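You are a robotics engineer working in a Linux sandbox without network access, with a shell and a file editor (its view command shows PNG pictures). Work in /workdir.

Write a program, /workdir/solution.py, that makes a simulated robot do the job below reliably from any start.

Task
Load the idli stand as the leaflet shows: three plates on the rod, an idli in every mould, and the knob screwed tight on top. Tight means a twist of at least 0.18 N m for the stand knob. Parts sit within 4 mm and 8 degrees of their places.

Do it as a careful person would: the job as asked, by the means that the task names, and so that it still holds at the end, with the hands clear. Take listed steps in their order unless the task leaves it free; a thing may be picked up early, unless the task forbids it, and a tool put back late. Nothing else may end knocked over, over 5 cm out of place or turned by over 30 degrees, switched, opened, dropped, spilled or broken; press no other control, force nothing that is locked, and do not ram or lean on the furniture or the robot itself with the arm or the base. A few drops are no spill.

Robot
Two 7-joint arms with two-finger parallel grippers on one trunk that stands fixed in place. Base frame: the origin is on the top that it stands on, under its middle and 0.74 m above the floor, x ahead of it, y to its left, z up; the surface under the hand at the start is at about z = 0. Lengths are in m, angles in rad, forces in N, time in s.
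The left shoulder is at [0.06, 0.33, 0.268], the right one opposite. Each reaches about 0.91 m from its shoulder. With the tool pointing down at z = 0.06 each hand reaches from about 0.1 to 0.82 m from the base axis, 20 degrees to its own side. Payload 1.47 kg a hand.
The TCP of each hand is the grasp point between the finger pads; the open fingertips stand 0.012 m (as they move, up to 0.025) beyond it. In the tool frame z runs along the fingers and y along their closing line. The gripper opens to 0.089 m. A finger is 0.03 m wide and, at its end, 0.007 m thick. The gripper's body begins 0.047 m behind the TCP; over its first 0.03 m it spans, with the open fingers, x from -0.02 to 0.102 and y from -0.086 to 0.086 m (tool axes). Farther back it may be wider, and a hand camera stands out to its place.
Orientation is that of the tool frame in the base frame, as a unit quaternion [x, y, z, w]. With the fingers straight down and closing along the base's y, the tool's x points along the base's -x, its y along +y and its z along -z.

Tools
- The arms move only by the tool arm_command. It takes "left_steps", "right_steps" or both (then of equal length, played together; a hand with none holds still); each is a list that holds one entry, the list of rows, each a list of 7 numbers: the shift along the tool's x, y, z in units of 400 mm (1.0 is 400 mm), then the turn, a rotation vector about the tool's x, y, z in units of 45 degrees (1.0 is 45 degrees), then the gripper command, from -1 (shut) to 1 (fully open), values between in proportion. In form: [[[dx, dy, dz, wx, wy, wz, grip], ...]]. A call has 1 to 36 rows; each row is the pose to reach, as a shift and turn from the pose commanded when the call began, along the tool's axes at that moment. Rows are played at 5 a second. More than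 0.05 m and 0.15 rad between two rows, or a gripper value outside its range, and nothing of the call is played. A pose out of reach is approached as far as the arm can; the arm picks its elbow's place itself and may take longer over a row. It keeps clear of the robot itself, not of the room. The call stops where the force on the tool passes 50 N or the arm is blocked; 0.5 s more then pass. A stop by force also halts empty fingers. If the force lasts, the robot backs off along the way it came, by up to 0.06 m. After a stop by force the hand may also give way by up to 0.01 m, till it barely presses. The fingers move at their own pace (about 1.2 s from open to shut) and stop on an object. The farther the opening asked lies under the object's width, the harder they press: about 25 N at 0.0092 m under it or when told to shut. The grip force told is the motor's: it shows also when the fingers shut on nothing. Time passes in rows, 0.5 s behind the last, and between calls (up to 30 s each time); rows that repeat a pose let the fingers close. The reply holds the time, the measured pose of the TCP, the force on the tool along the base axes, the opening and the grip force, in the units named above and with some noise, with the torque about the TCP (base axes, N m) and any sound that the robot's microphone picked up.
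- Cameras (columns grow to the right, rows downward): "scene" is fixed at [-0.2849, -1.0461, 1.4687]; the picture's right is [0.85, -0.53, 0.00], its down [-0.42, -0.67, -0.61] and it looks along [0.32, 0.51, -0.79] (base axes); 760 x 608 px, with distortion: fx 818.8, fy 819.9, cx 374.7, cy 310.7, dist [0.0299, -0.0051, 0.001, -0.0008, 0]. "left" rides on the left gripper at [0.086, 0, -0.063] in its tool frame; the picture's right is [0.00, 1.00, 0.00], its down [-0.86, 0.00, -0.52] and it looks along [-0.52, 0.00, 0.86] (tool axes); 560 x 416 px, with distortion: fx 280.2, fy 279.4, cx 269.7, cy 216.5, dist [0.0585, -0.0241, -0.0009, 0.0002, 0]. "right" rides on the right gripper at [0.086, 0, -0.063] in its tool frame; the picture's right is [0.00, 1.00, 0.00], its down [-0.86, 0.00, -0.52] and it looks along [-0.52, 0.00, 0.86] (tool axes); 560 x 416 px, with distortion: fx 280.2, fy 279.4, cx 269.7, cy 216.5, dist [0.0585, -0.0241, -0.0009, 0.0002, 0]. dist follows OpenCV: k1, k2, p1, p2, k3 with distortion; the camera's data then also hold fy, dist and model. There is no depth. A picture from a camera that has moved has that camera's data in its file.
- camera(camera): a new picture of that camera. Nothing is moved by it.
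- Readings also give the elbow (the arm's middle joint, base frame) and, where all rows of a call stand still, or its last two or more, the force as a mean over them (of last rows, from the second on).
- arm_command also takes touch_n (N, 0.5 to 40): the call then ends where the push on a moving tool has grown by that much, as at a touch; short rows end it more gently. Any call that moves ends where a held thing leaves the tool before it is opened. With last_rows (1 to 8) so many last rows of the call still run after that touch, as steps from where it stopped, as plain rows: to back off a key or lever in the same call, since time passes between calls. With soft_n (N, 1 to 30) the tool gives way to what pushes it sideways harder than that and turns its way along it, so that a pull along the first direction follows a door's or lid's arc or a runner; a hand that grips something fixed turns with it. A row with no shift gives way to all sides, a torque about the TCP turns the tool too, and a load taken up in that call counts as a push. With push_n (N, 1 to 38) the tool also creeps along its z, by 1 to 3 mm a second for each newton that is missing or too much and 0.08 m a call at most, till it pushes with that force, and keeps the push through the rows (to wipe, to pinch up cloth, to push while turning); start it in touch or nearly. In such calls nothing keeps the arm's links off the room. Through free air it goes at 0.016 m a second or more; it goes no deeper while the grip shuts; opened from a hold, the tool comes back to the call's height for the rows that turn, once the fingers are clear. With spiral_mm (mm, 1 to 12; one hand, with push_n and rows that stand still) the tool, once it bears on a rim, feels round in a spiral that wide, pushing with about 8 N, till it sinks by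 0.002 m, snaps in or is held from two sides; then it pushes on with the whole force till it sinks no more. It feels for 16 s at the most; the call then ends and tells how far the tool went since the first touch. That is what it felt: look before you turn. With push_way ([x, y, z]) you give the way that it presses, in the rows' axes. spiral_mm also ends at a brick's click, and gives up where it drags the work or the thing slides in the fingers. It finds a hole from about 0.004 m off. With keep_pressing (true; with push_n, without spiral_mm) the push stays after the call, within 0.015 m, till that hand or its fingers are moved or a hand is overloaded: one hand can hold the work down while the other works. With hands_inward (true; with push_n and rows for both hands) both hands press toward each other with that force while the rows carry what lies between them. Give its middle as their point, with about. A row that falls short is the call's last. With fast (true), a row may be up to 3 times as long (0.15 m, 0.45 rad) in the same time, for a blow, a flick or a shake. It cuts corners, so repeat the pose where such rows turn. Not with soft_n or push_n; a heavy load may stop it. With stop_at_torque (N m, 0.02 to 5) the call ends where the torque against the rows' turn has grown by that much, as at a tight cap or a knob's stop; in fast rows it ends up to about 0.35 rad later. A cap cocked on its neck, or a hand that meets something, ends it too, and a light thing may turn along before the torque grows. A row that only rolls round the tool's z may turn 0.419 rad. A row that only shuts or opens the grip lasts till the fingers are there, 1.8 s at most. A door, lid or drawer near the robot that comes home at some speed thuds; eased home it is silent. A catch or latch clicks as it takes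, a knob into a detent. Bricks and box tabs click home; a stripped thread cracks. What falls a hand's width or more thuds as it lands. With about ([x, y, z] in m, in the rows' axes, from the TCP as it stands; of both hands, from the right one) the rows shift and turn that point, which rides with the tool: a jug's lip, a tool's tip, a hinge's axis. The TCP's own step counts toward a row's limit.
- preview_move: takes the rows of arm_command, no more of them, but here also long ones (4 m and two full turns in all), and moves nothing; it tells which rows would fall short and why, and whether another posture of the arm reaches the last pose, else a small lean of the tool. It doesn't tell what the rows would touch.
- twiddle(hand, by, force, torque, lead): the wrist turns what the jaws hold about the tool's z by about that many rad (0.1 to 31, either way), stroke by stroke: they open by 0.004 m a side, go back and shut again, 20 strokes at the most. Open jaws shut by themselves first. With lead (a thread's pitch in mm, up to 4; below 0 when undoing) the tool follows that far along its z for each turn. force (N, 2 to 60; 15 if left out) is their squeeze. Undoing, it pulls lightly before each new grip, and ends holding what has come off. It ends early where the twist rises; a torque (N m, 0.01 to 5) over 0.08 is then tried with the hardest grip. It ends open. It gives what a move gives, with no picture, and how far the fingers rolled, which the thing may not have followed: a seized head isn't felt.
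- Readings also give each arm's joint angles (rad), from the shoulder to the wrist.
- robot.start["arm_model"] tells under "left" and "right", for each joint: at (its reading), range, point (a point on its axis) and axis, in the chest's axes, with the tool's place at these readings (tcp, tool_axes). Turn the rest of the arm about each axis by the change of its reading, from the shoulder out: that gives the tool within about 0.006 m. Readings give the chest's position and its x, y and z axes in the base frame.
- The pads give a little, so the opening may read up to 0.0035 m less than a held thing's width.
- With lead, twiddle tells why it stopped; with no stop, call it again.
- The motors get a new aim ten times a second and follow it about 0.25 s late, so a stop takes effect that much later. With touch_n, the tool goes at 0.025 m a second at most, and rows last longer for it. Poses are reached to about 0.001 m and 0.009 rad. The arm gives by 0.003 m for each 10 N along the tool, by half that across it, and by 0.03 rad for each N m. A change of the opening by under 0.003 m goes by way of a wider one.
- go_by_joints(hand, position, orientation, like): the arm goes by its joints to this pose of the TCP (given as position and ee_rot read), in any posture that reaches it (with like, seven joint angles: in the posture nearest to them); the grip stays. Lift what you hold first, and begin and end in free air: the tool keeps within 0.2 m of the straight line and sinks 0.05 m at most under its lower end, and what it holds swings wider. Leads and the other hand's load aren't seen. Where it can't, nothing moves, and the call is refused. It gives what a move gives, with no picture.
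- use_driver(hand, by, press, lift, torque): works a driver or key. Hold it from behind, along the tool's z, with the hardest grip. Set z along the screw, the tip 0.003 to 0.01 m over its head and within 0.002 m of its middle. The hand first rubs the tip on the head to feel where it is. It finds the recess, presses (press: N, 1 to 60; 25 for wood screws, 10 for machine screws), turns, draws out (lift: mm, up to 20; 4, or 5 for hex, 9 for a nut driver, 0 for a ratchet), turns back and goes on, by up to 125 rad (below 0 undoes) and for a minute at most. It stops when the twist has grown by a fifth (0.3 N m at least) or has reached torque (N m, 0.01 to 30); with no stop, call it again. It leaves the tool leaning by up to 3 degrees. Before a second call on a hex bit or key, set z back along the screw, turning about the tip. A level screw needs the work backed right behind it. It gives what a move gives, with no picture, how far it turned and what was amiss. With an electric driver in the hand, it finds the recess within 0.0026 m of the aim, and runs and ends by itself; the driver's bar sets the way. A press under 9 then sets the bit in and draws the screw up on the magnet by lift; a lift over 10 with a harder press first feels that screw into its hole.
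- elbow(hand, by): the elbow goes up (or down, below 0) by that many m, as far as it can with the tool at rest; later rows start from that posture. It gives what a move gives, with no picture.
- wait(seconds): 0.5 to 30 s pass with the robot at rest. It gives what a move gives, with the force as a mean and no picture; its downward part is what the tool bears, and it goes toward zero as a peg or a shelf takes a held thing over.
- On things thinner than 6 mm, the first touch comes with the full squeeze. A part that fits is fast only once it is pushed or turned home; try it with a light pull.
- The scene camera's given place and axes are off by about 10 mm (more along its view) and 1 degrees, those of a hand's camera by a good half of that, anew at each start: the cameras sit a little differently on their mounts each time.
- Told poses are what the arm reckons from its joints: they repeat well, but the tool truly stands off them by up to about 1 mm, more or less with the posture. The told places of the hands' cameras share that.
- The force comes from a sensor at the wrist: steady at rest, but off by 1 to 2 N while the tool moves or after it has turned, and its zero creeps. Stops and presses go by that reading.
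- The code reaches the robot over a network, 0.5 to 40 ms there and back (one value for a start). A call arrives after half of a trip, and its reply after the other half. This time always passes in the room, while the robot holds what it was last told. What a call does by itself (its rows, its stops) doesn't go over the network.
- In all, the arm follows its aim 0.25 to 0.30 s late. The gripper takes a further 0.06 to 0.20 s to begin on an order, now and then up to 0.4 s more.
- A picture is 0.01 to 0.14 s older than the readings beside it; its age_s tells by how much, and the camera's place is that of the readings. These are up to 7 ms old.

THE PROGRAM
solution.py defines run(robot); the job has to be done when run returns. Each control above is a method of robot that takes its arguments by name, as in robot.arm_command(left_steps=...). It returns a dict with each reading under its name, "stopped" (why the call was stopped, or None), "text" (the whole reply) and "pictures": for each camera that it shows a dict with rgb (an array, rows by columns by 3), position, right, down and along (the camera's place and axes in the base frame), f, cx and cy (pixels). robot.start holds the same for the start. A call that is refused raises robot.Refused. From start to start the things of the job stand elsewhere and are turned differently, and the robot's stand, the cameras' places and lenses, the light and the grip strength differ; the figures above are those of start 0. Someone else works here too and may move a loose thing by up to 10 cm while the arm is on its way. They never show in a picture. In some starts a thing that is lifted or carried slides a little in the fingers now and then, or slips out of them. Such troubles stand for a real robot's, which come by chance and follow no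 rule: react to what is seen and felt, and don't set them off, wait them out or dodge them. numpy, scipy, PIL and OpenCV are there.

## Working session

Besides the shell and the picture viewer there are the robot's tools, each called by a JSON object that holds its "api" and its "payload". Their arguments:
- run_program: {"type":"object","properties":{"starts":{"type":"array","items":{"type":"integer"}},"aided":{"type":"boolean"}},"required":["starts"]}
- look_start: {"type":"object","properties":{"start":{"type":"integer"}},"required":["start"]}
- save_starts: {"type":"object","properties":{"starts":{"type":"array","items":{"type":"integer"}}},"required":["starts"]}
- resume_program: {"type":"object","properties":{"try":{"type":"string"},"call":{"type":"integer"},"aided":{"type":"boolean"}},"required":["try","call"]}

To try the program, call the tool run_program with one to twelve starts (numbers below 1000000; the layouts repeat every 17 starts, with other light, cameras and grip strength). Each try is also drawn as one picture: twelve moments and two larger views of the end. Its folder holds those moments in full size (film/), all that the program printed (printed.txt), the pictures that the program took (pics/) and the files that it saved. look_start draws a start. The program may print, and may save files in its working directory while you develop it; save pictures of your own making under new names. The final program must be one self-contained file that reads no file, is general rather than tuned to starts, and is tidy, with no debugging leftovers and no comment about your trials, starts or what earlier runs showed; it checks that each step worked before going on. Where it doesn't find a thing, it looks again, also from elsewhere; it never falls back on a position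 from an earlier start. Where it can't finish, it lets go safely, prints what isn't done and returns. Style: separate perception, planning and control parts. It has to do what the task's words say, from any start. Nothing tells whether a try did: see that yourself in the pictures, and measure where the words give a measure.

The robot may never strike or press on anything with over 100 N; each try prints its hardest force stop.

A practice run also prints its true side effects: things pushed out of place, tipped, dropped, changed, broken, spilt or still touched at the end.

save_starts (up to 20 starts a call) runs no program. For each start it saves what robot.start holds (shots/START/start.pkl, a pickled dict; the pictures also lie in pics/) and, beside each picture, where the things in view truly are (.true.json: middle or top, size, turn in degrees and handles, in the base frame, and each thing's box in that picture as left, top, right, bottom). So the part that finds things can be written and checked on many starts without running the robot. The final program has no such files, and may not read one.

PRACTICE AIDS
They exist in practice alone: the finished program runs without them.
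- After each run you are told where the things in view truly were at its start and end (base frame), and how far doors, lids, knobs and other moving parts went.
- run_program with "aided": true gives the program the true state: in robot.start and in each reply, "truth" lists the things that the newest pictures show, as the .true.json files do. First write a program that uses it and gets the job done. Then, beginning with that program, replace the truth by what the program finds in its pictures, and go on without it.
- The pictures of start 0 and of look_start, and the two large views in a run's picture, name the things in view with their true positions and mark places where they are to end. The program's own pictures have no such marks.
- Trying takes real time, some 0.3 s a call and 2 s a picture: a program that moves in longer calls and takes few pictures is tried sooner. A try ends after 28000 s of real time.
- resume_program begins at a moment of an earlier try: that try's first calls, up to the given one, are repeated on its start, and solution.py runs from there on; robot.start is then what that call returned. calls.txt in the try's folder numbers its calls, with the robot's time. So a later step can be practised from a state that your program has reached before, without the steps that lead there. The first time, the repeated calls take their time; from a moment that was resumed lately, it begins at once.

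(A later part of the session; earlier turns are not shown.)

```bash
        sightings = []
        for tool in poses:
            self.travel(arm, tool, FULL_OPENING)
            view = arm.picture()
            fit = fit_plate(view, plate, slack(0.02, 0.01, 0.03), 0.035)
            if len(fit.vents[0]) >= 9:
                sightings.append((view, fit))
        mount = solve_mount(sightings, place(plate)[2])
        if mount is None:
            raise Setback(f'the views of the {arm.side} camera on the plate do not agree')
        arm.camera.mount, arm.camera.calibrated = mount, True
        self.survey(SURVEY, [arm])
        self.world.map_fixtures(self.overviews.values())

    def calibrate_on_stand(self):
        for arm in self.arms:
            if not arm.camera.calibrated and not self.stand.filled:
                self.calibrate(arm, self.stand.top)

    def inspect(self, thorough=False):
        """Looks down on the stand and notes what it really carries."""
        arms = [arm for arm in self.arms if arm.camera.calibrated]
        for distance in (0.2, 0.3, 0.36):
            arm, tool = self.planner.lookout(arms, place(self.stand.top) + UP * 0.03, distance)
            self.travel(arm, tool, FULL_OPENING)
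            view = arm.picture()
            if self.stand.take_new_plate(view) or self.stand.find(view):
                self.strays = self.stand.check_moulds(view, SEAT_TOLERANCE, thorough)
                return
        raise Setback('the stand does not show where it was')

    # ----- picking up and putting back -------------------------------------------------------

    def fetch(self, kind, seats):
        """Picks up a loose part that can be brought to one of the seats; gives the arm."""
        for _ in range(8):
            things = self.search(kind.name, partial(self.world.loose, kind))
            grasp = self.planner.choose_grasp(things, seats())
            arm, hover = grasp.arm, shifted(grasp.tool, UP * HOVER)
            if (grasp.thing.view.tool is self.view.tool and arm is self.active
                    and np.linalg.norm(place(hover) - place(self.view.tool)) < 0.025):
                return self.take(grasp)
            self.travel(arm, hover, GRIPS[kind].approach)
            self.world.things.remove(grasp.thing)
            self.look(arm)
            if not any(gap(thing.pose, hover) < 0.04 for thing in self.world.loose(kind)):
                arm.rise_to(0.26)
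                self.look(arm)
        raise Setback(f'no {kind.name} is found where it was seen before')

    def take(self, grasp):
        """Comes down on a part and shuts the fingers on it; gives the arm."""
        arm, thing, grip = grasp.arm, grasp.thing, GRIPS[grasp.thing.kind]
        on_stand = self.planner.on_stand(thing)
        depth = OVER_ROD - place(grasp.tool)[2] if on_stand else HOVER
        self.planner.doubted.append(grasp)
        self.travel(arm, shifted(grasp.tool, UP * depth), grip.approach)
        depth = place(arm.pose)[2] - place(grasp.tool)[2]
        if on_stand and thing.kind is IDLI:
            if arm.lower(depth - 0.015, touch=5) or not arm.lower(0.015, 2, 0.015, 0.001):
                pass
            arm.rise_to(place(arm.pose)[2] + fingertip(grip.width) - fingertip(grip.approach))
        elif arm.lower(depth, touch=5):
            raise Setback(f'the fingers met something on the way down to the {thing.kind.name}')
        arm.set_fingers(grip.squeeze)
        if abs(arm.opening - grip.width) > 0.004:
            raise Setback(f'the fingers did not shut on the {thing.kind.name}')
        self.planner.doubted.pop()
        hold = relative(arm.pose, thing.pose)
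        hold[1, 3] = 0.0
        arm.load = Load(thing.kind, hold, thing.pose)
        if not on_stand:
            self.world.things.remove(thing)
            arm.rise_to(place(arm.pose)[2] + 0.04, step=0.015)
        return arm

    def put_back(self, arm):
        """Sets the load down on a free spot of the table."""
        self.travel(arm, self.planner.free_spot(arm))
        self.look(arm)
        arm.lower(HOVER + 0.004, touch=4, gentle=0.012)
        arm.release()
        arm.rise_to(place(arm.pose)[2] + HOVER)

    # ----- plates ----------------------------------------------------------------------------

    def add_plate(self, level):
        def shelf():
            return self.stand.shelf(level, LEAFLET_TURNS[level])

        if len(self.stand.turns) == level:
            if level:
                self.fill_moulds(len(SEATS))
            arm = self.fetch(PLATE, lambda: [shelf()])
            self.thread_plate(arm, shelf)
            self.seat_plate(arm, shelf())
        for _ in range(3):
            if len(self.stand.turns) == level:
                raise Setback('the plate does not show on the stand')
            if abs(self.stand.turns[level] - LEAFLET_TURNS[level]) < TURN_TOLERANCE:
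                return self.calibrate_on_stand()
            plate = Thing(PLATE, self.stand.top, self.view)
            self.stand.forget_top()
            self.seat_plate(self.take(self.planner.choose_grasp([plate], [shelf()])), shelf())
        raise Setback('the plate does not stay turned as the leaflet shows')

    def thread_plate(self, arm, shelf):
        """Finds the stand past the held plate and slides the plate down over the rod."""
        def over_rod():
            _, turn = self.planner.choose_setdown(arm, [shelf()])
            return frame(place(self.stand.pose) + UP * (ROD_TOP + 0.02), UP * (yaw(shelf()) + turn))

        self.look(arm)
        for _ in range(3):
            self.travel(arm, self.planner.peek(arm, arm.load.tool_for(over_rod()), self.view))
            if self.look_at_stand(arm) < 0.02:
                break
        self.travel(arm, arm.load.tool_for(over_rod()))
        self.look(arm)
        self.feel_for_rod(arm, arm.load.nearest(arm.pose, shelf()), FEELING_PATTERN[:7] * 0.0022,
                          0.018)

    def feel_for_rod(self, arm, pose, offsets, depth):
        """Lowers the load, turned as `pose`, at one offset after another until the rod is in it."""
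        for offset in offsets:
            over = frame(place(self.stand.pose) + offset + UP * (ROD_TOP + 0.004), UP * yaw(pose))
            arm.settle(arm.load.tool_for(over))
            height = place(arm.pose)[2]
            arm.lower(depth + 0.009, touch=5, gentle=1.0)
            if ROD_TOP - place(arm.pose @ arm.load.hold)[2] > depth:
                return
            arm.rise_to(height, step=0.01)
            self.look(arm)
        raise Setback(f'the {arm.load.kind.name} does not find the rod')

    def seat_plate(self, arm, shelf):
        """Lowers a plate along the rod, levels and turns it, and lets go when it bears."""
        def height():
            return place(arm.pose @ arm.load.hold)[2] - place(shelf)[2]

        for _ in range(5):
            stuck = height() > 0.008 and arm.lower(height() - 0.006, touch=6)
            self.look(arm)
            plate, goal = arm.pose @ arm.load.hold, arm.load.nearest(arm.pose, shelf)
            error = turn_of(goal @ np.linalg.inv(plate))
            if np.linalg.norm(error) > np.radians(1.2):
                arm.glide(turned(arm.pose, error, carry(plate, [UP * PLATE_HEIGHT / 2])[0]),
                          step=0.005, turn=0.04)
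            if not stuck:
                break
        touched = arm.lower(min(height(), 0.012) + 0.004, touch=3, gentle=1.0, creep=0.0012)
        if not touched or height() > 0.003:
            raise Setback(f'the plate does not bear on its place ({height() * 1000:+.0f} mm)')
        arm.release()
        arm.rise_to(OVER_ROD)
        self.inspect()

    # ----- idlis -----------------------------------------------------------------------------

    def free_moulds(self):
        return sorted(set(range(len(SEATS))) - self.stand.filled)

    def free_seats(self):
        return [self.stand.seat(mould) for mould in self.free_moulds()]

    def fill_moulds(self, count):
        """Goes on until so many of the top plate's moulds hold a well seated idli."""
        for _ in range(4):
            if len(self.stand.filled) >= count:
                return
            if self.strays:
                arm = self.take(self.planner.choose_grasp(self.strays, self.free_seats()))
                arm.rise_to(OVER_ROD, step=0.02)
            else:
                arm = self.fetch(IDLI, self.free_seats)
            self.seat_idli(arm)
        if len(self.stand.filled) < count:
            raise Setback('the idli does not settle in its mould')

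    def seat_idli(self, arm):
        def tool_at(height):
            return arm.load.tool_for(shifted(turned(self.stand.seat(mould), UP * turn), UP * height))

        for _ in range(3):
            index, turn = self.planner.choose_setdown(arm, self.free_seats())
            mould = self.free_moulds()[index]
            high = OVER_ROD - place(tool_at(0))[2]
            self.travel(arm, tool_at(high))
            if self.look_at_stand(arm) < 0.003:
                break
        if arm.follow(in_steps([arm.pose, tool_at(0.02)], 0.005), rest=1, touch_n=5):
            raise Setback('the hand met something on the way down to the mould')
        self.look(arm)
        if gap(arm.pose, tool_at(0.02)) > 0.008:
            raise Setback('the mould is no longer under the idli')
        arm.settle(tool_at(0.012), 0.0006)
        arm.lower(0.014, touch=1.5, gentle=1.0, creep=0.001)
        arm.release()
        arm.rise_to(OVER_ROD)
        self.stand.filled.add(mould)
        self.inspect()

    # ----- the knob --------------------------------------------------------------------------

    def add_knob(self):
        def rod_tip():
            return frame(place(self.stand.pose) + UP * ROD_TOP)

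        if self.stand.has_knob:
            return
        self.fill_moulds(len(SEATS))
        arm = self.fetch(KNOB, lambda: [rod_tip()])
        for _ in range(3):
            _, turn = self.planner.choose_setdown(arm, [rod_tip()])
            over = shifted(turned(rod_tip(), UP * turn), UP * 0.025)
            self.travel(arm, arm.load.tool_for(over))
            if self.look_at_stand(arm) < 0.02:
                break
        self.feel_for_rod(arm, over, FEELING_PATTERN * 0.0012, 0.0032)
        arm.release()
        self.stand.has_knob = True

    def knob_height(self, arm):
        """How far the knob still stands over the top plate's sleeve, as the camera sees it."""
        height = self.stand.knob_height(arm.picture())
        if height is None:
            raise Setback('the knob does not show on the rod')
        return height

    def screw_knob(self):
        """Runs the knob down its thread stroke by stroke, then tightens it."""
        self.add_knob()
        arm = self.straddle_knob()
        grip, stalls = GRIPS[KNOB], 0
        back, ahead = self.planner.free_roll(arm)
        stroke = min(ahead - back, 1.5 * np.pi)
        arm.roll(back)
        self.knob_height(arm)
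        for _ in range(int(2 * (ROD_TOP - STACK_TOP) / THREAD_PITCH * 2 * np.pi / stroke)):
            start, parts = arm.angles[6], int(stroke / 1.6) + 1
            with self.holding_knob(arm, 0.0015):
                stalled = any(arm.roll(stroke / parts, 0.15, THREAD_PITCH, stop_at_torque=0.08)
                              for _ in range(parts))
            arm.roll(arm.kinematics.sense * (start - arm.angles[6]))
            if stalled and self.knob_height(arm) < 0.0015 and self.tighten(arm):
                arm.set_fingers(grip.approach)
                arm.rise_to(OVER_ROD + 0.03)
                return
            stalls += stalled
            if stalls > 4:
                break
        raise Setback('the knob does not run down to the top plate')

    def straddle_knob(self):
        """Brings open, upright fingers round the knob on the rod; gives the arm."""
        arm, grip = self.active, GRIPS[KNOB]
        if arm.pose[2, 2] < -0.9995 and place(arm.pose)[2] < OVER_ROD - 0.01:
            return arm
        arm.rise_to(OVER_ROD + 0.03)
        self.inspect()
        seat = frame(place(self.stand.pose) + UP * (STACK_TOP + 0.005))
        grasp = self.planner.choose_grasp([Thing(KNOB, seat, self.view)], [seat], upright=True)
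        self.travel(grasp.arm, shifted(grasp.tool, UP * 0.04), grip.approach)
        grasp.arm.settle(shifted(grasp.tool, UP * 0.03))
        if grasp.arm.lower(0.03, touch=5):
            raise Setback('the fingers met something on the way down to the knob')
        return grasp.arm

    @contextmanager
    def holding_knob(self, arm, press):
        """Grips the knob and presses the stand to the table, so that it doesn't turn along."""
        grip = GRIPS[KNOB]
        arm.set_fingers(grip.squeeze)
        if abs(arm.opening - grip.width) > 0.004:
            raise Setback('the fingers did not shut on the knob')
        arm.nudge(press)
        yield
        arm.nudge(-press)
        arm.set_fingers(grip.release)

    def tighten(self, arm):
        """Turns on in small steps until the wrist feels the torque; tells whether it did."""
        start, torque = arm.angles[6], 0.0
        with self.holding_knob(arm, 0.007):
            _, slack_torque = arm.feel()
            for _ in range(24):
                arm.roll(0.05, 0.025, THREAD_PITCH)
                torque = arm.read('moment')[2] - slack_torque
                if torque >= AIMED_TORQUE:
                    torque = arm.feel()[1] - slack_torque
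                    if torque >= AIMED_TORQUE:
                        break
        if torque < 1.3 * TIGHT_TORQUE:
            arm.roll(arm.kinematics.sense * (start - arm.angles[6]))
            return False
        print(f'The knob has taken {torque:.2f} N m.')
        return True


def run(robot):
    Job(robot).run()
E
python3 - <<'E'
import re
def sub(p,a,b,n=1):
    s=open(p).read(); assert s.count(a)>=1,(p,a); open(p,'w').write(s.replace(a,b))
def cut(p,a,b,new):
    s=open(p).read(); i=s.index(a); j=s.index(b,i); open(p,'w').write(s[:i]+new+s[j:])
H,P,L,C,J=[f'src/{n}.py' for n in ('00_head','10_perception','20_planning','30_control','40_job')]
sub(H,"from dataclasses import dataclass, field, replace\n","from contextlib import contextmanager\nfrom dataclasses import dataclass, field, replace\nfrom functools import partial\nfrom itertools import product\n")
sub(C,"""    source: np.ndarray  # where it was picked up
""","""    source: np.ndarray  # where it was picked up

    def tool_for(self, pose):
        \"\"\"Where the tool has to be for the load to be at this pose.\"\"\"
        return pose @ np.linalg.inv(self.hold)

    def nearest(self, tool, pose):
        \"\"\"Of the three turns of `pose` that look alike, the one nearest to the load's.\"\"\"
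        return turned(pose, UP * THIRD * np.round((yaw(tool @ self.hold) - yaw(pose)) / THIRD))
""")
cut(P,"def solve_mount","def find_tray",'''def solve_mount(sightings, height):
    """A camera's mount from one level plate's vent holes in several views; None if they differ."""
    if len(sightings) < 4:
        return None
    first = sightings[0][1].pose
    spread = np.array([0.005] * 3 + [0.02] * 3)

    def misses(values):
        plate = frame([*values[6:8], height], UP * values[8])
        for view, fit in sightings:
            view.set_mount(values[:6])
            same_mould = frame(turn=UP * THIRD * np.round((yaw(fit.pose) - yaw(first)) / THIRD))
            yield view.project(carry(plate @ same_mould, VENTS[fit.vents[0]])) - fit.vents[1]

    def residuals(values):
        return np.r_[np.concatenate(list(misses(values))).ravel(), values[:6] / spread]

    start = np.r_[np.zeros(6), place(first)[:2], yaw(first)]
    values = least_squares(residuals, start, loss='soft_l1', x_scale=0.001).x
    worst = max(np.median(np.linalg.norm(miss, axis=1)) for miss in misses(values))
    return values[:6] if worst < 1.2 else None


def regard_load(view, kind, hold):
    """A held part's pose in the tool's axes, as the view shows it; the part is then hidden."""
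    guess = view.tool @ hold
    if kind is PLATE:
        fit = fit_plate(view, guess, slack(0.004, 0.004, 0.1))
    else:
        fit = fit_outline(view, HELD_IDLI if kind is IDLI else kind, guess, slack(0.002, 0.001))
    pose = fit.pose if fit.good(0.3, 0.6) else guess
    view.hide(carry(pose, kind.outline(place(relative(pose, view.pose)))[0]))
    return relative(view.tool, pose)


''')
sub(P,"    failed_grips: list = field(default_factory=list)\n","")
sub(P,"                found.failed_grips += known.failed_grips\n","")
sub(P,'''    def _turn_to_idlis(self''','''    def take_new_plate(self, view):
        """Notes a further plate, if one is due and shows on the rod."""
        level = len(self.turns)
        if level == len(LEAFLET_TURNS) or level and len(self.filled) < len(SEATS):
            return False
        shelf = self.shelf(level, LEAFLET_TURNS[level])
        fit = fit_plate(view, shelf, slack(0.02, 0.01), 0.015)
        if not (fit.good() and len(fit.vents[0]) and abs(fit.pose[2, 3] - shelf[2, 3]) < 0.004):
            return False
        self.turns.append(LEAFLET_TURNS[level] + wrap(yaw(fit.pose) - yaw(shelf), THIRD))
        self.filled = set()
        return self.measure(view, fit.pose)

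    def forget_top(self):
        self.turns.pop()
        self.filled = set(range(len(SEATS))) if self.turns else set()

    def check_moulds(self, view, tolerance, thorough):
        """Notes which moulds hold an idli; gives the idlis that lie elsewhere on the plate."""
        if not self.turns:
            return []
        empty = {vent // 6 for vent in match_vents(view, self.top)[1][0]}
        guesses = [self.seat(mould) for mould in range(len(SEATS)) if mould not in empty]
        if thorough or self.filled & empty:
            lying = np.r_[circle(0.04, 0, 9), circle(0.065, 0, 15)] + UP * (PLATE_FACE_Z + 0.01)
            guesses += [frame(point) for point in carry(self.top, lying)]
        self.filled -= empty
        strays = []
        for guess in guesses:
            fit = fit_outline(view, IDLI, guess, slack(0.02, 0.001), 0.018)
            offset, mould = min((gap(fit.pose, self.seat(k)), k) for k in range(len(SEATS)))
            expected = mould in self.filled and offset < 0.02
            if not fit.good(0.5, 0.5 if expected else 0.75) or mould in empty and offset < 0.015:
                continue
            if offset < tolerance:
                self.filled.add(mould)
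            elif all(gap(fit.pose, stray.pose) > IDLI_RADIUS for stray in strays):
                strays.append(Thing(IDLI, fit.pose, view))
        self.filled -= {mould for mould in self.filled
                        if any(gap(self.seat(mould), stray.pose) < 0.02 for stray in strays)}
        return strays

    def knob_height(self, view):
        """How far over the top plate's sleeve a knob shows on the rod; None if none does."""
        guess = frame(place(self.pose) + UP * (STACK_TOP + 0.003))
        fit = fit_outline(view, KNOB, guess, slack(0.004, 0.004))
        return place(fit.pose)[2] - STACK_TOP if fit.good() else None

    def _turn_to_idlis(self''')
sub(J,"""                self.strays = self.stand.check_moulds(view, SEAT_TOLERANCE, thorough)
""","""                self.strays = self.stand.check_moulds(view, SEAT_TOLERANCE, thorough)
                self.stand.has_knob = self.stand.knob_height(view) is not None
""")
sub(J,"        self.overviews = {}\n","        self.view = None  # the newest look at the table\n        self.overviews = {}\n")
sub(J,"""            if arm.lower(depth - 0.015, touch=5) or not arm.lower(0.015, 2, 0.015, 0.001):
                pass
            arm.rise_to(place(arm.pose)[2] + fingertip(grip.width) - fingertip(grip.approach))
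        elif arm.lower(depth, touch=5):
            raise Setback(f'the fingers met something on the way down to the {thing.kind.name}')
""","""XXX""")
sub(J,"""        if on_stand and thing.kind is IDLI:
XXX""","""        by_touch = 0.012 if on_stand and thing.kind is IDLI else 0.0
        if arm.lower(depth - by_touch, touch=5):
            raise Setback(f'the fingers met something on the way down to the {thing.kind.name}')
        if by_touch:
            # The fingertips feel for the plate, then leave room for their advance in shutting.
            advance = fingertip(grip.width) - fingertip(grip.approach)
            arm.lower(by_touch + advance, touch=1.5, gentle=1.0, creep=0.001)
            arm.rise_to(place(arm.pose)[2] + advance)
""")
cut(L,"    def choose_grasp","    def on_stand",'''    def choose_grasp(self, things, seats, upright=False):
        """The thing, arm and grip that serve best for filling one of the seats."""
        best, choice, placing = np.inf, None, {}
        arms = sorted((arm for arm in self.arms if arm.camera.calibrated), key=lambda a: a.parked)
        for arm, thing in product(arms, things):
            grip = GRIPS[thing.kind]
            tools = grip.tools(thing.pose)
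            lean = np.abs(tools[..., 2, 0])
            cost = self.effort(arm, tools) + (1e6 if upright else 6) * lean + 2 * arm.parked
            for failed in self.doubted:
                if gap(failed.thing.pose, thing.pose) < 0.02:
                    apart = np.linalg.norm(tools[..., :3, :3] - failed.tool[:3, :3], axis=(-1, -2))
                    cost += 2 + 8 * (failed.arm is arm) * np.exp(-(apart / 0.6) ** 2)
            key = arm.side, yaw(thing.pose)
            if cost.min() < best and key not in placing:
                placing[key] = self.placing_costs(arm, grip, thing.pose, seats)
            cost += placing.get(key, 0)
            if cost.min() < best:
                on_stand = self.on_stand(thing)
                cost += (self.rate_setdowns(arm, grip, tools, thing.pose) if on_stand else
                         self.rate(arm, tools, hand_balls(grip.approach), HOVER, without=thing))
            if cost.min() < best:
                best, choice = cost.min(), Grasp(arm, thing, tools.reshape(-1, 4, 4)[cost.argmin()])
        if choice is None:
            raise Setback(f'no arm finds a grip on the {things[0].kind.name}')
        return choice

''')
cut(L,"    def lookout","    def calibration_poses",'''    def lookout(self, arms, target, distance):
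        """An arm and a handy pose for looking steeply down on a point."""
        for arm in sorted(arms, key=lambda arm: arm.parked):
            tools, costs = self.viewpoints(arm, target, (distance, distance + 0.05, distance + 0.1))
            costs = costs + self.effort(arm, tools) - 3 * tools[:, 2, 0] + 5 * place(tools)[:, 2]
            if np.isfinite(costs.min()):
                return arm, tools[costs.argmin()]
        raise Setback('no camera can be brought over that place')

    def free_spot(self, arm):
        """A pose of the tool over a free spot for its load, near where that came from."""
        load = arm.load
        spots = table_grid(place(load.source), 0.2, load.kind.rest_z, 0.04).reshape(-1, 3)
        tools = np.array([load.tool_for(frame(spot + UP * self.world.floor_under(frame(spot)),
                                              UP * turn))
                          for spot in spots if self.world.has_room(spot) for turn in HEADINGS[::3]])
        costs = (self.rate(arm, tools, self.bulk(arm, GRIPS[load.kind].release), HOVER)
                 + self.effort(arm, tools)
                 + 20 * np.linalg.norm(place(tools) - place(load.source), axis=1))
        if not np.isfinite(costs.min()):
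            raise Setback(f'there is no free spot for the {load.kind.name}')
        return shifted(tools[costs.argmin()], UP * HOVER)

''')
sub(L," for spot in spots if self.world.has_room(spot) for"," for spot in spots for")
sub(L,"        self.arms, self.world = arms, world\n","        self.arms, self.world = arms, world\n        self.doubted = []  # grasps that did not work out\n")
sub(L,"""        if stand.has_knob:
            self._add(KNOB, shifted(stand.pose, UP * ROD_TOP), stand.doubt)
""","""        if stand.has_knob:
            self._add(KNOB, shifted(stand.pose, UP * (STACK_TOP + 0.006)), stand.doubt)
""")
E
cat > ed.py <<'E'
H,P,L,C,J,D=[f'/workdir/src/{n}.py' for n in ('00_head','10_perception','20_planning','30_control','40_job','dev')]
def sub(p,a,b):
    s=open(p).read(); assert s.count(a)>=1,(p,a); open(p,'w').write(s.replace(a,b))
def cut(p,a,b,new):
    s=open(p).read(); i=s.index(a); j=s.index(b,i); open(p,'w').write(s[:i]+new+s[j:])
E
cat > build.py <<'E'
import glob,sys
s=''.join(open(f).read() for f in sorted(glob.glob('/workdir/src/[0-9]*.py')))
if 'dev' in sys.argv: s+=open('/workdir/src/dev.py').read()
for a in sys.argv[1:]:
    if a.endswith('.py'): s+=open(a).read()
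compile(s,'solution.py','exec'); open('/workdir/solution.py','w').write(s); print(len(s.split('\n')),'lines')
E
cat > t_plan.py <<'E'
from t_common import *
class FakeRobot:
    def __init__(s,start): s.start=start
def setpose(arm,T):
    q,_,c=arm.kinematics.solve(T[None]); arm.reply=dict(arm.reply); h=arm.side
    arm.reply[h+'_position']=place(T); arm.reply[h+'_ee_rot']=Rotation.from_matrix(T[:3,:3]).as_quat(); arm.reply[h+'_joint angles']=q[0]; return c[0]
class FV:
    def doubt(s,p): return 0.001
def layout(L):
    T={}
    for f in [f for n in range(L,57,17) for f in glob.glob(f'shots/{n}/pics/*.true.json')]:
        import json
        for t in json.load(open(f))['things']: T[t['name'],tuple(t['centre'])]=t
    return list(T.values())
def make(L):
    job=Job(FakeRobot(pickle.load(open(f'shots/{L}/start.pkl','rb')))); w=job.world; w.far_edge=.78
    for t in layout(L):
        c=np.array(t['centre']); y=np.radians(t['yaw']); n=t['name']
        if n=='idli plate': w.things.append(Thing(PLATE,frame(c*[1,1,0],UP*(y+np.pi/6)),FV()))
        if n=='frozen idli': w.things.append(Thing(IDLI,frame(c),FV()))
        if n=='stand knob': w.things.append(Thing(KNOB,frame(c*[1,1,0]),FV()))
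        if n=='idli stand foot': w.stand=Stand(frame(c*[1,1,0],UP*(y+np.pi/2)),.001)
        if n=='steel tray': w.tray=frame(c*[1,1,0],UP*y)
        if n=='idli stand leaflet': w.leaflet=frame(c*[1,1,0],UP*(y+np.pi/2))@frame([-.0965,0,0])
    for a in job.arms: setpose(a,post(a,*PARKING)); a.parked=True; a.camera.calibrated=True
    return job
def go(job,arm,T,op):
    for a in job.arms:
        if a is not arm: setpose(a,post(a,*PARKING)); a.parked=True
    arm.parked=False; arm.reply[arm.side+'_opening']=op
    W=np.array(in_steps([arm.pose,*job.planner.way(arm,T,op)],.04)); q,_,c=arm.kinematics.solve(W); setpose(arm,T)
    return ('!%d'%np.isinf(c).sum() if np.isinf(c).any() else '')+('J%.1f'%np.abs(np.diff(q,axis=0)).max() if len(q)>1 and np.abs(np.diff(q,axis=0)).max()>.6 else '')
def desc(arm,T):
    r,a,s=arm.kinematics.polar(T); return f'r{r*100:.0f}s{np.degrees(s):.0f}c{arm.kinematics.solve(T[None])[2][0]:.1f}'
if __name__=='__main__':
  for L in map(int,sys.argv[1:]) if sys.argv[1:] else range(17):
    t0=time.time(); job=make(L); w=job.world; pl=job.planner; st=w.stand; out=[]
    def cycle(kind,seats):
        if not w.loose(kind): out.append('none'); return 0
        g=pl.choose_grasp(w.loose(kind),seats); arm=g.arm; gr=GRIPS[kind]; s=go(job,arm,shifted(g.tool,UP*HOVER),gr.approach)
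        room=pl.obstacles(arm,g.thing).clearance(g.tool[None],hand_balls(gr.approach),[0,.01,.03]).min()
        arm.load=Load(kind,relative(g.tool,g.thing.pose),g.thing.pose); w.things.remove(g.thing); setpose(arm,shifted(g.tool,UP*.04))
        k,turn=pl.choose_setdown(arm,seats); T=arm.load.tool_for(turned(seats[k],UP*turn)); hv=T.copy(); hv[2,3]=.21
        s+=go(job,arm,hv,gr.width); arm.load=None; p=np.arcsin(g.tool[2,0]); c=max(arm.kinematics.solve(np.array([g.tool,T]))[2])
        out.append(kind.name[0]+arm.side[0].upper()+(f'(p{p:.1f} {desc(arm,g.tool)} m{room*1000:.0f}>{desc(arm,T)}{s})' if s or c>1 or room<.005 or (kind is not PLATE and abs(p)>.01) else ''))
        a,T=pl.lookout(job.arms,place(st.top)+UP*.03,.2); out[-1]+=go(job,a,T,.089); return k
    try:
        for lv in range(3):
            cycle(PLATE,[st.shelf(lv,LEAFLET_TURNS[lv])]); st.turns.append(LEAFLET_TURNS[lv]); st.filled=set()
            if lv==0: out.append('cal%s'%[len(pl.calibration_poses(a,place(st.top))) for a in job.arms])
            for i in range(3): st.filled.add(job.free_moulds()[cycle(IDLI,job.free_seats())])
        cycle(KNOB,[frame(place(st.pose)+UP*ROD_TOP)]); a=[a for a in job.arms if not a.parked][0]; setpose(a,tool_frame(place(st.pose)+UP*.176,a.kinematics.polar(st.pose)[1],0)); out.append(str(np.round(pl.free_roll(a),1)))
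    except Setback as e: out.append('SETBACK '+str(e))
    print(L,f'{time.time()-t0:.0f}s',' '.join(out))
E
python3 t_plan.py
```

```text
0 7s pR cal[0, 5] iR iR iR pR iR(p0.2 r23s-142c0.6 m21>r33s-146c0.0) iR iR(p0.0 r24s-123c2.0 m12>r40s-81c0.0) pR iR(p-0.5 r17s5c0.0 m12>r43s3c0.0) iR(p-0.5 r14s2c0.4 m27>r36s-32c0.1) iR(p0.2 r34s-39c0.5 m5>r35s-80c0.1) kR [-2.7  2.7]
1 9s pR(p0.5 r41s-0c0.0 m21>r28s124c0.3J1.6) cal[0, 5] iR iR iR(p0.0 r38s39c0.0 m8>r24s46c2.1) pR iR(p0.4 r18s138c1.2 m15>r29s140c0.1) iR(p0.0 r29s146c0.0 m4>r32s66c0.0) iR(p0.0 r29s71c0.1 m14>r24s109c1.4) pR(p0.5 r78s17c0.1 m2>r28s107c0.3) iR(p0.0 r47s36c0.0 m4>r28s45c0.0) iR iR(p0.2 r38s43c0.4 m5>r32s14c0.1) kR [-2.7  2.7]
2 10s pL cal[5, 0] iL iL iL(p0.2 r53s-82c0.2 m28>r30s76c0.3) pL iL(p-0.2 r67s94c0.1 m12>r34s90c0.1) iL(p0.2 r76s-12c0.5 m28>r34s-16c0.0!6) iL pL iL(p0.2 r68s7c0.0 m7>r36s8c0.0) iL(p0.4 r70s16c0.1 m6>r29s62c0.5) iR(p-0.5 r40s0c0.0 m44>r44s5c0.0) kR [-2.7  2.7]
3 8s pL cal[5, 0] iL iL iL(p0.2 r75s14c0.0 m47>r44s137c0.0) pL iL iL(p0.4 r22s138c0.3 m26>r35s148c0.2) iL(p0.4 r79s21c0.1 m45>r43s-125c0.2) pL iL iL(p0.0 r56s-132c0.0 m4>r38s-112c0.0) iL(p-0.5 r81s-169c0.2 m29>r43s-163c1.1) kL [-2.7  2.7]
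4 5s pR cal[0, 5] iR iR iR SETBACK no arm finds a grip on the plate
5 7s pL(p0.5 r48s2c0.0 m77>r44s-130c0.2J1.6) cal[5, 0] iL iL iL(p0.2 r72s15c0.0 m13>r48s144c0.0) pL iL iL(p-0.2 r74s144c0.0 m17>r39s143c0.1) iL(p0.4 r67s100c0.2 m7>r47s-132c0.1) pL iR(p-0.4 r41s-4c0.0 m33>r46s-6c0.0) iR iR(p0.0 r27s-140c0.7 m4>r39s-134c0.0) kR(p0.4 r22s-138c0.2 m32>r41s-141c0.1) [-2.7  2.7]
6 7s pL cal[5, 0] iL iL iL pL iL(p-0.2 r72s139c0.0 m33>r33s137c0.1) iL(p-0.2 r74s147c0.0 m12>r39s131c0.2) iL(p-0.4 r74s125c0.2 m16>r41s59c0.2) pL iL(p0.4 r63s121c0.1 m8>r42s127c0.1) iL(p0.4 r67s100c0.2 m7>r37s118c0.2) iL(p-0.5 r82s160c1.7 m20>r35s39c0.1) kL [-2.7  2.7]
7 8s pL cal[5, 0] iL iL(p0.2 r74s-55c0.5 m18>r59s46c0.1) iR(p-0.5 r45s-2c0.0 m87>r22s-36c0.1) pR iR(p0.0 r38s148c0.0 m16>r25s151c1.0) iR(p0.2 r25s143c0.1 m42>r22s103c1.7) iR(p0.2 r42s113c0.1 m52>r17s-149c2.9) pR iR iR(p0.2 r55s-141c0.0 m70>r21s-113c0.7) iR(p0.4 r21s-132c0.3 m93>r18s137c0.1) kR [-2.7  2.7]
8 6s pL cal[5, 0] iL iL iL pL iL iL(p0.2 r54s-114c0.1 m21>r47s-122c0.1) iL(p0.0 r67s-36c0.0 m2>r43s-41c0.0) pL iL(p-0.5 r83s-164c1.8 m18>r42s-170c0.6) iL(p-0.5 r79s142c0.4 m22>r52s11c0.0) iL(p-0.5 r81s150c0.7 m12>r48s46c0.2) kL(p-0.3 r38s-100c0.8 m12>r47s-97c0.3) [-2.7  2.7]
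9 7s pR cal[0, 5] iR iR iR(p0.4 r22s-136c0.2 m22>r43s-151c0.4) pR iR(p0.0 r32s-114c0.0 m5>r40s-100c0.0) iR(p0.2 r46s-7c0.0 m7>r33s-3c0.0) iR(p0.4 r46s-3c0.0 m16>r42s-127c0.1) pR iR(p-0.5 r17s22c0.0 m26>r44s14c0.0) iR(p-0.5 r13s6c0.7 m32>r36s34c0.1) iR(p0.2 r40s14c0.1 m5>r37s-39c0.1) kR [-2.7  2.7]
10 7s pR cal[0, 5] iR iR iR pR iR iR(p0.2 r46s-8c0.0 m7>r43s-12c0.0) iR(p0.2 r33s39c0.5 m6>r35s31c0.1) pR(p0.5 r55s-143c0.1 m2>r40s-102c0.4) iR(p-0.5 r13s-1c0.8 m15>r46s-3c0.0) iR(p0.4 r26s109c0.4 m7>r40s111c0.2) iR(p-0.5 r17s38c0.1 m6>r38s-21c0.0) kR [-2.7  2.7]
11 8s pL cal[5, 0] iL iL(p0.4 r49s141c0.1 m52>r22s127c0.2) iL(p-0.5 r37s22c0.0 m16>r20s71c0.6) pL iL iL(p0.0 r58s138c0.0 m22>r24s88c1.2) iL(p-0.2 r39s67c0.2 m15>r18s11c1.6) pL iL iL(p0.0 r64s155c0.0 m18>r22s110c1.6) iL(p0.2 r74s24c0.0 m14>r20s148c0.3) kL [-2.7  2.7]
12 12s pL cal[5, 0] iL iL(p-0.2 r60s124c0.1 m28>r50s132c0.2) iL pL iL(p0.4 r80s-16c1.3 m7>r51s17c0.3) iL(p0.0 r68s-5c0.0 m1>r59s-1c0.0) iL(p-0.5 r79s129c3.1 m4>r54s67c0.3) pL SETBACK no arm finds a grip on the idli
13 9s pL cal[5, 0] iL iL iL(p-0.2 r56s83c0.1 m13>r42s20c0.0) pL iL(p0.4 r51s147c0.1 m11>r39s146c0.1) iL iL(p0.0 r49s68c0.0 m4>r40s74c0.0) pL(p0.5 r52s112c0.4 m2>r37s130c0.2) iL iL(p0.4 r64s-67c0.4 m7>r41s-10c0.1) iL(p0.2 r75s-14c0.0 m5>r34s25c0.0) kL(p0.3 r25s-83c1.3 m8>r37s-87c0.2) [-2.7  2.7]
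14 7s pR cal[0, 5] iR iR iR pR iR iR(p-0.4 r38s65c0.3 m9>r38s46c0.1) iR(p0.0 r27s45c0.4 m4>r31s40c0.0) pR iR iR(p-0.5 r15s11c0.2 m15>r29s3c0.0) iR(p-0.4 r19s8c0.1 m4>r35s25c0.0) kR [-2.7  2.7]
15 8s pL cal[5, 0] iL iL iL(p0.0 r60s-43c0.0 m11>r26s-45c1.2) pL iL iL(p-0.2 r55s145c0.1 m24>r30s103c0.2) iL(p0.4 r78s19c0.0 m25>r24s-141c0.1) pL(p0.5 r48s-143c0.1 m2>r29s-121c0.2) iL(p0.0 r32s-150c0.0 m4>r33s-144c0.0) iL iL(p0.0 r63s-118c0.0 m4>r26s-90c0.2) kL [-2.7  2.7]
16 5s pR cal[0, 5] iR iR iR pR iR iR(p0.2 r26s144c0.1 m22>r36s156c0.4) iR(p0.2 r24s155c0.9 m12>r42s89c0.1) SETBACK no arm finds a grip on the plate
```

```bash
cd /workdir && ls && wc -l src/* && cat src/00_head.py
```

```text
build.py
cam0.py
ed.py
kin.py
lib0.py
pics
runs
shots
solution.py
src
start0
t1.py
t2.py
t3.py
t4.py
t_common.py
t_plan.py
v
vu.py
  149 src/00_head.py
  631 src/10_perception.py
  427 src/20_planning.py
  146 src/30_control.py
  456 src/40_job.py
 1809 total
"""Loads the idli stand: three staggered plates, an idli in every mould, the knob tight on top.

The file has four parts. Perception finds the things in the hand cameras' pictures, planning
chooses grips and ways, control turns poses into robot calls, and the job puts them together.
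Lengths are in m and angles in rad; a pose is a 4 x 4 matrix in the base frame.
"""
import copy
from contextlib import contextmanager
from dataclasses import dataclass, field, replace
from functools import partial
from itertools import product

import cv2
import numpy as np
from scipy import ndimage
from scipy.optimize import least_squares
from scipy.spatial.transform import Rotation

# =============================================================================================
# The parts and the gripper
# =============================================================================================

UP = np.array([0.0, 0.0, 1.0])
THIRD = 2 * np.pi / 3

# A plate's origin is the lower end of its hole; its x axis points to a mould.
PLATE_RADIUS, PLATE_RIM_Z, PLATE_FACE_Z, PLATE_HEIGHT = 0.0834, 0.0124, 0.012, 0.038
SLEEVE_RADIUS = 0.009
MOULD_ORBIT, MOULD_FLOOR_Z, VENT_ORBIT = 0.0469, 0.0035, 0.008

# The foot's origin is on the table under the rod; its x axis points along a spoke.
RING_OUTER, RING_INNER, RING_Z = 0.066, 0.058, 0.0053
HUB_HEIGHT, ROD_RADIUS, ROD_TOP = 0.020, 0.003, 0.145

# An idli's origin is its middle.
IDLI_RADIUS, IDLI_HALF_HEIGHT = 0.028, 0.0125
IDLI_PROFILE = np.array([(radius, side * z) for side in (-1, 1) for radius, z in (
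    (0.0, IDLI_HALF_HEIGHT), (0.0084, 0.0122), (0.014, 0.0115), (0.0182, 0.0102),
    (0.0224, 0.008), (0.0252, 0.0064), (0.0269, 0.0052), (IDLI_RADIUS, 0.0028))])

# The knob's origin is the mouth of its thread.
KNOB_RADIUS, KNOB_HEIGHT = 0.016, 0.030
KNOB_PROFILE = np.array([(0.0097, 0.0), (0.01575, 0.015), (0.01575, 0.0266), (0.0129, KNOB_HEIGHT)])
THREAD_PITCH = 0.001

# The leaflet: the moulds of each plate, from the lowest up, lie this far round from the spokes.
LEAFLET_TURNS = (THIRD / 2, 0.0, THIRD / 2)
STACK_TOP = HUB_HEIGHT + len(LEAFLET_TURNS) * PLATE_HEIGHT
TIGHT_TORQUE = 0.18

TRAY_HALF, TRAY_FLOOR_HALF, TRAY_FLOOR_Z, TRAY_RIM_Z = 0.125, 0.112, 0.004, 0.009
LEAFLET_HALF, LEAFLET_DEPTH, LEAFLET_HEIGHT, LEAFLET_LEAN = 0.21, 0.193, 0.265, 0.5

FULL_OPENING = 0.089
CAMERA_PLACE = np.array([0.086, 0.0, -0.063])
LOOK_DOWN = 0.54  # the tool's pitch at which its camera looks straight down


def fingertip(opening):
    """How far the fingertips stand beyond the TCP."""
    return np.interp(opening, [0.018, 0.032, 0.056, 0.070, 0.089],
                     [0.0251, 0.0249, 0.0219, 0.0187, 0.0121])


class Setback(Exception):
    """A step did not work out; it may be tried again after a new look."""


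# =============================================================================================
# Geometry
# =============================================================================================

def frame(position=(0, 0, 0), turn=(0, 0, 0)):
    pose = np.eye(4)
    pose[:3, :3] = Rotation.from_rotvec(turn).as_matrix()
    pose[:3, 3] = position
    return pose


def tool_frame(position, heading, pitch):
    """Fingers down and the camera toward `heading`; `pitch` raises the camera's side."""
    return frame(position, UP * heading) @ np.diag([1.0, -1, -1, 1]) @ frame(turn=(0, pitch, 0))


def place(pose):
    return pose[..., :3, 3]


def yaw(pose):
    return np.arctan2(pose[..., 1, 0], pose[..., 0, 0])


def tilt(pose):
    return np.arccos(np.clip(pose[2, 2], -1, 1))


def turn_of(pose):
    return Rotation.from_matrix(pose[..., :3, :3]).as_rotvec()


def relative(pose, other):
    """`other` in the axes of `pose`."""
    return np.linalg.inv(pose) @ other


def carry(pose, points):
    """Points given in the axes of a pose (or of each of many poses), in the base frame."""
    return np.asarray(points) @ np.swapaxes(pose[..., :3, :3], -1, -2) + place(pose)[..., None, :]


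def shifted(pose, shift):
    pose = pose.copy()
    pose[..., :3, 3] += shift
    return pose


def turned(pose, turn, pivot=None):
    """The pose turned by a rotation vector in base axes, about its own origin or `pivot`."""
    pivot = place(pose) if pivot is None else pivot
    return frame(pivot, turn) @ shifted(pose, -pivot)


def gap(pose, other):
    """The level distance between two poses."""
    return float(np.linalg.norm((place(pose) - place(other))[:2]))


def wrap(angle, period=2 * np.pi):
    return (angle + period / 2) % period - period / 2


def unit(vectors):
    return vectors / np.maximum(np.linalg.norm(vectors, axis=-1, keepdims=True), 1e-12)


def radial(angles):
    return np.stack([np.cos(angles), np.sin(angles), np.zeros_like(angles)], axis=-1)


def circle(radius, z, count, phase=0.0):
    return radius * radial(phase + np.arange(count) * 2 * np.pi / count) + UP * z


ROD_HULL = np.r_[circle(ROD_RADIUS, HUB_HEIGHT, 8), circle(ROD_RADIUS, ROD_TOP, 8)]
SEATS = circle(MOULD_ORBIT, MOULD_FLOOR_Z + IDLI_HALF_HEIGHT, 3)
VENTS = np.concatenate([MOULD_ORBIT * radial(k * THIRD)
                        + circle(VENT_ORBIT, MOULD_FLOOR_Z, 6, np.pi / 6) for k in range(3)])
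```

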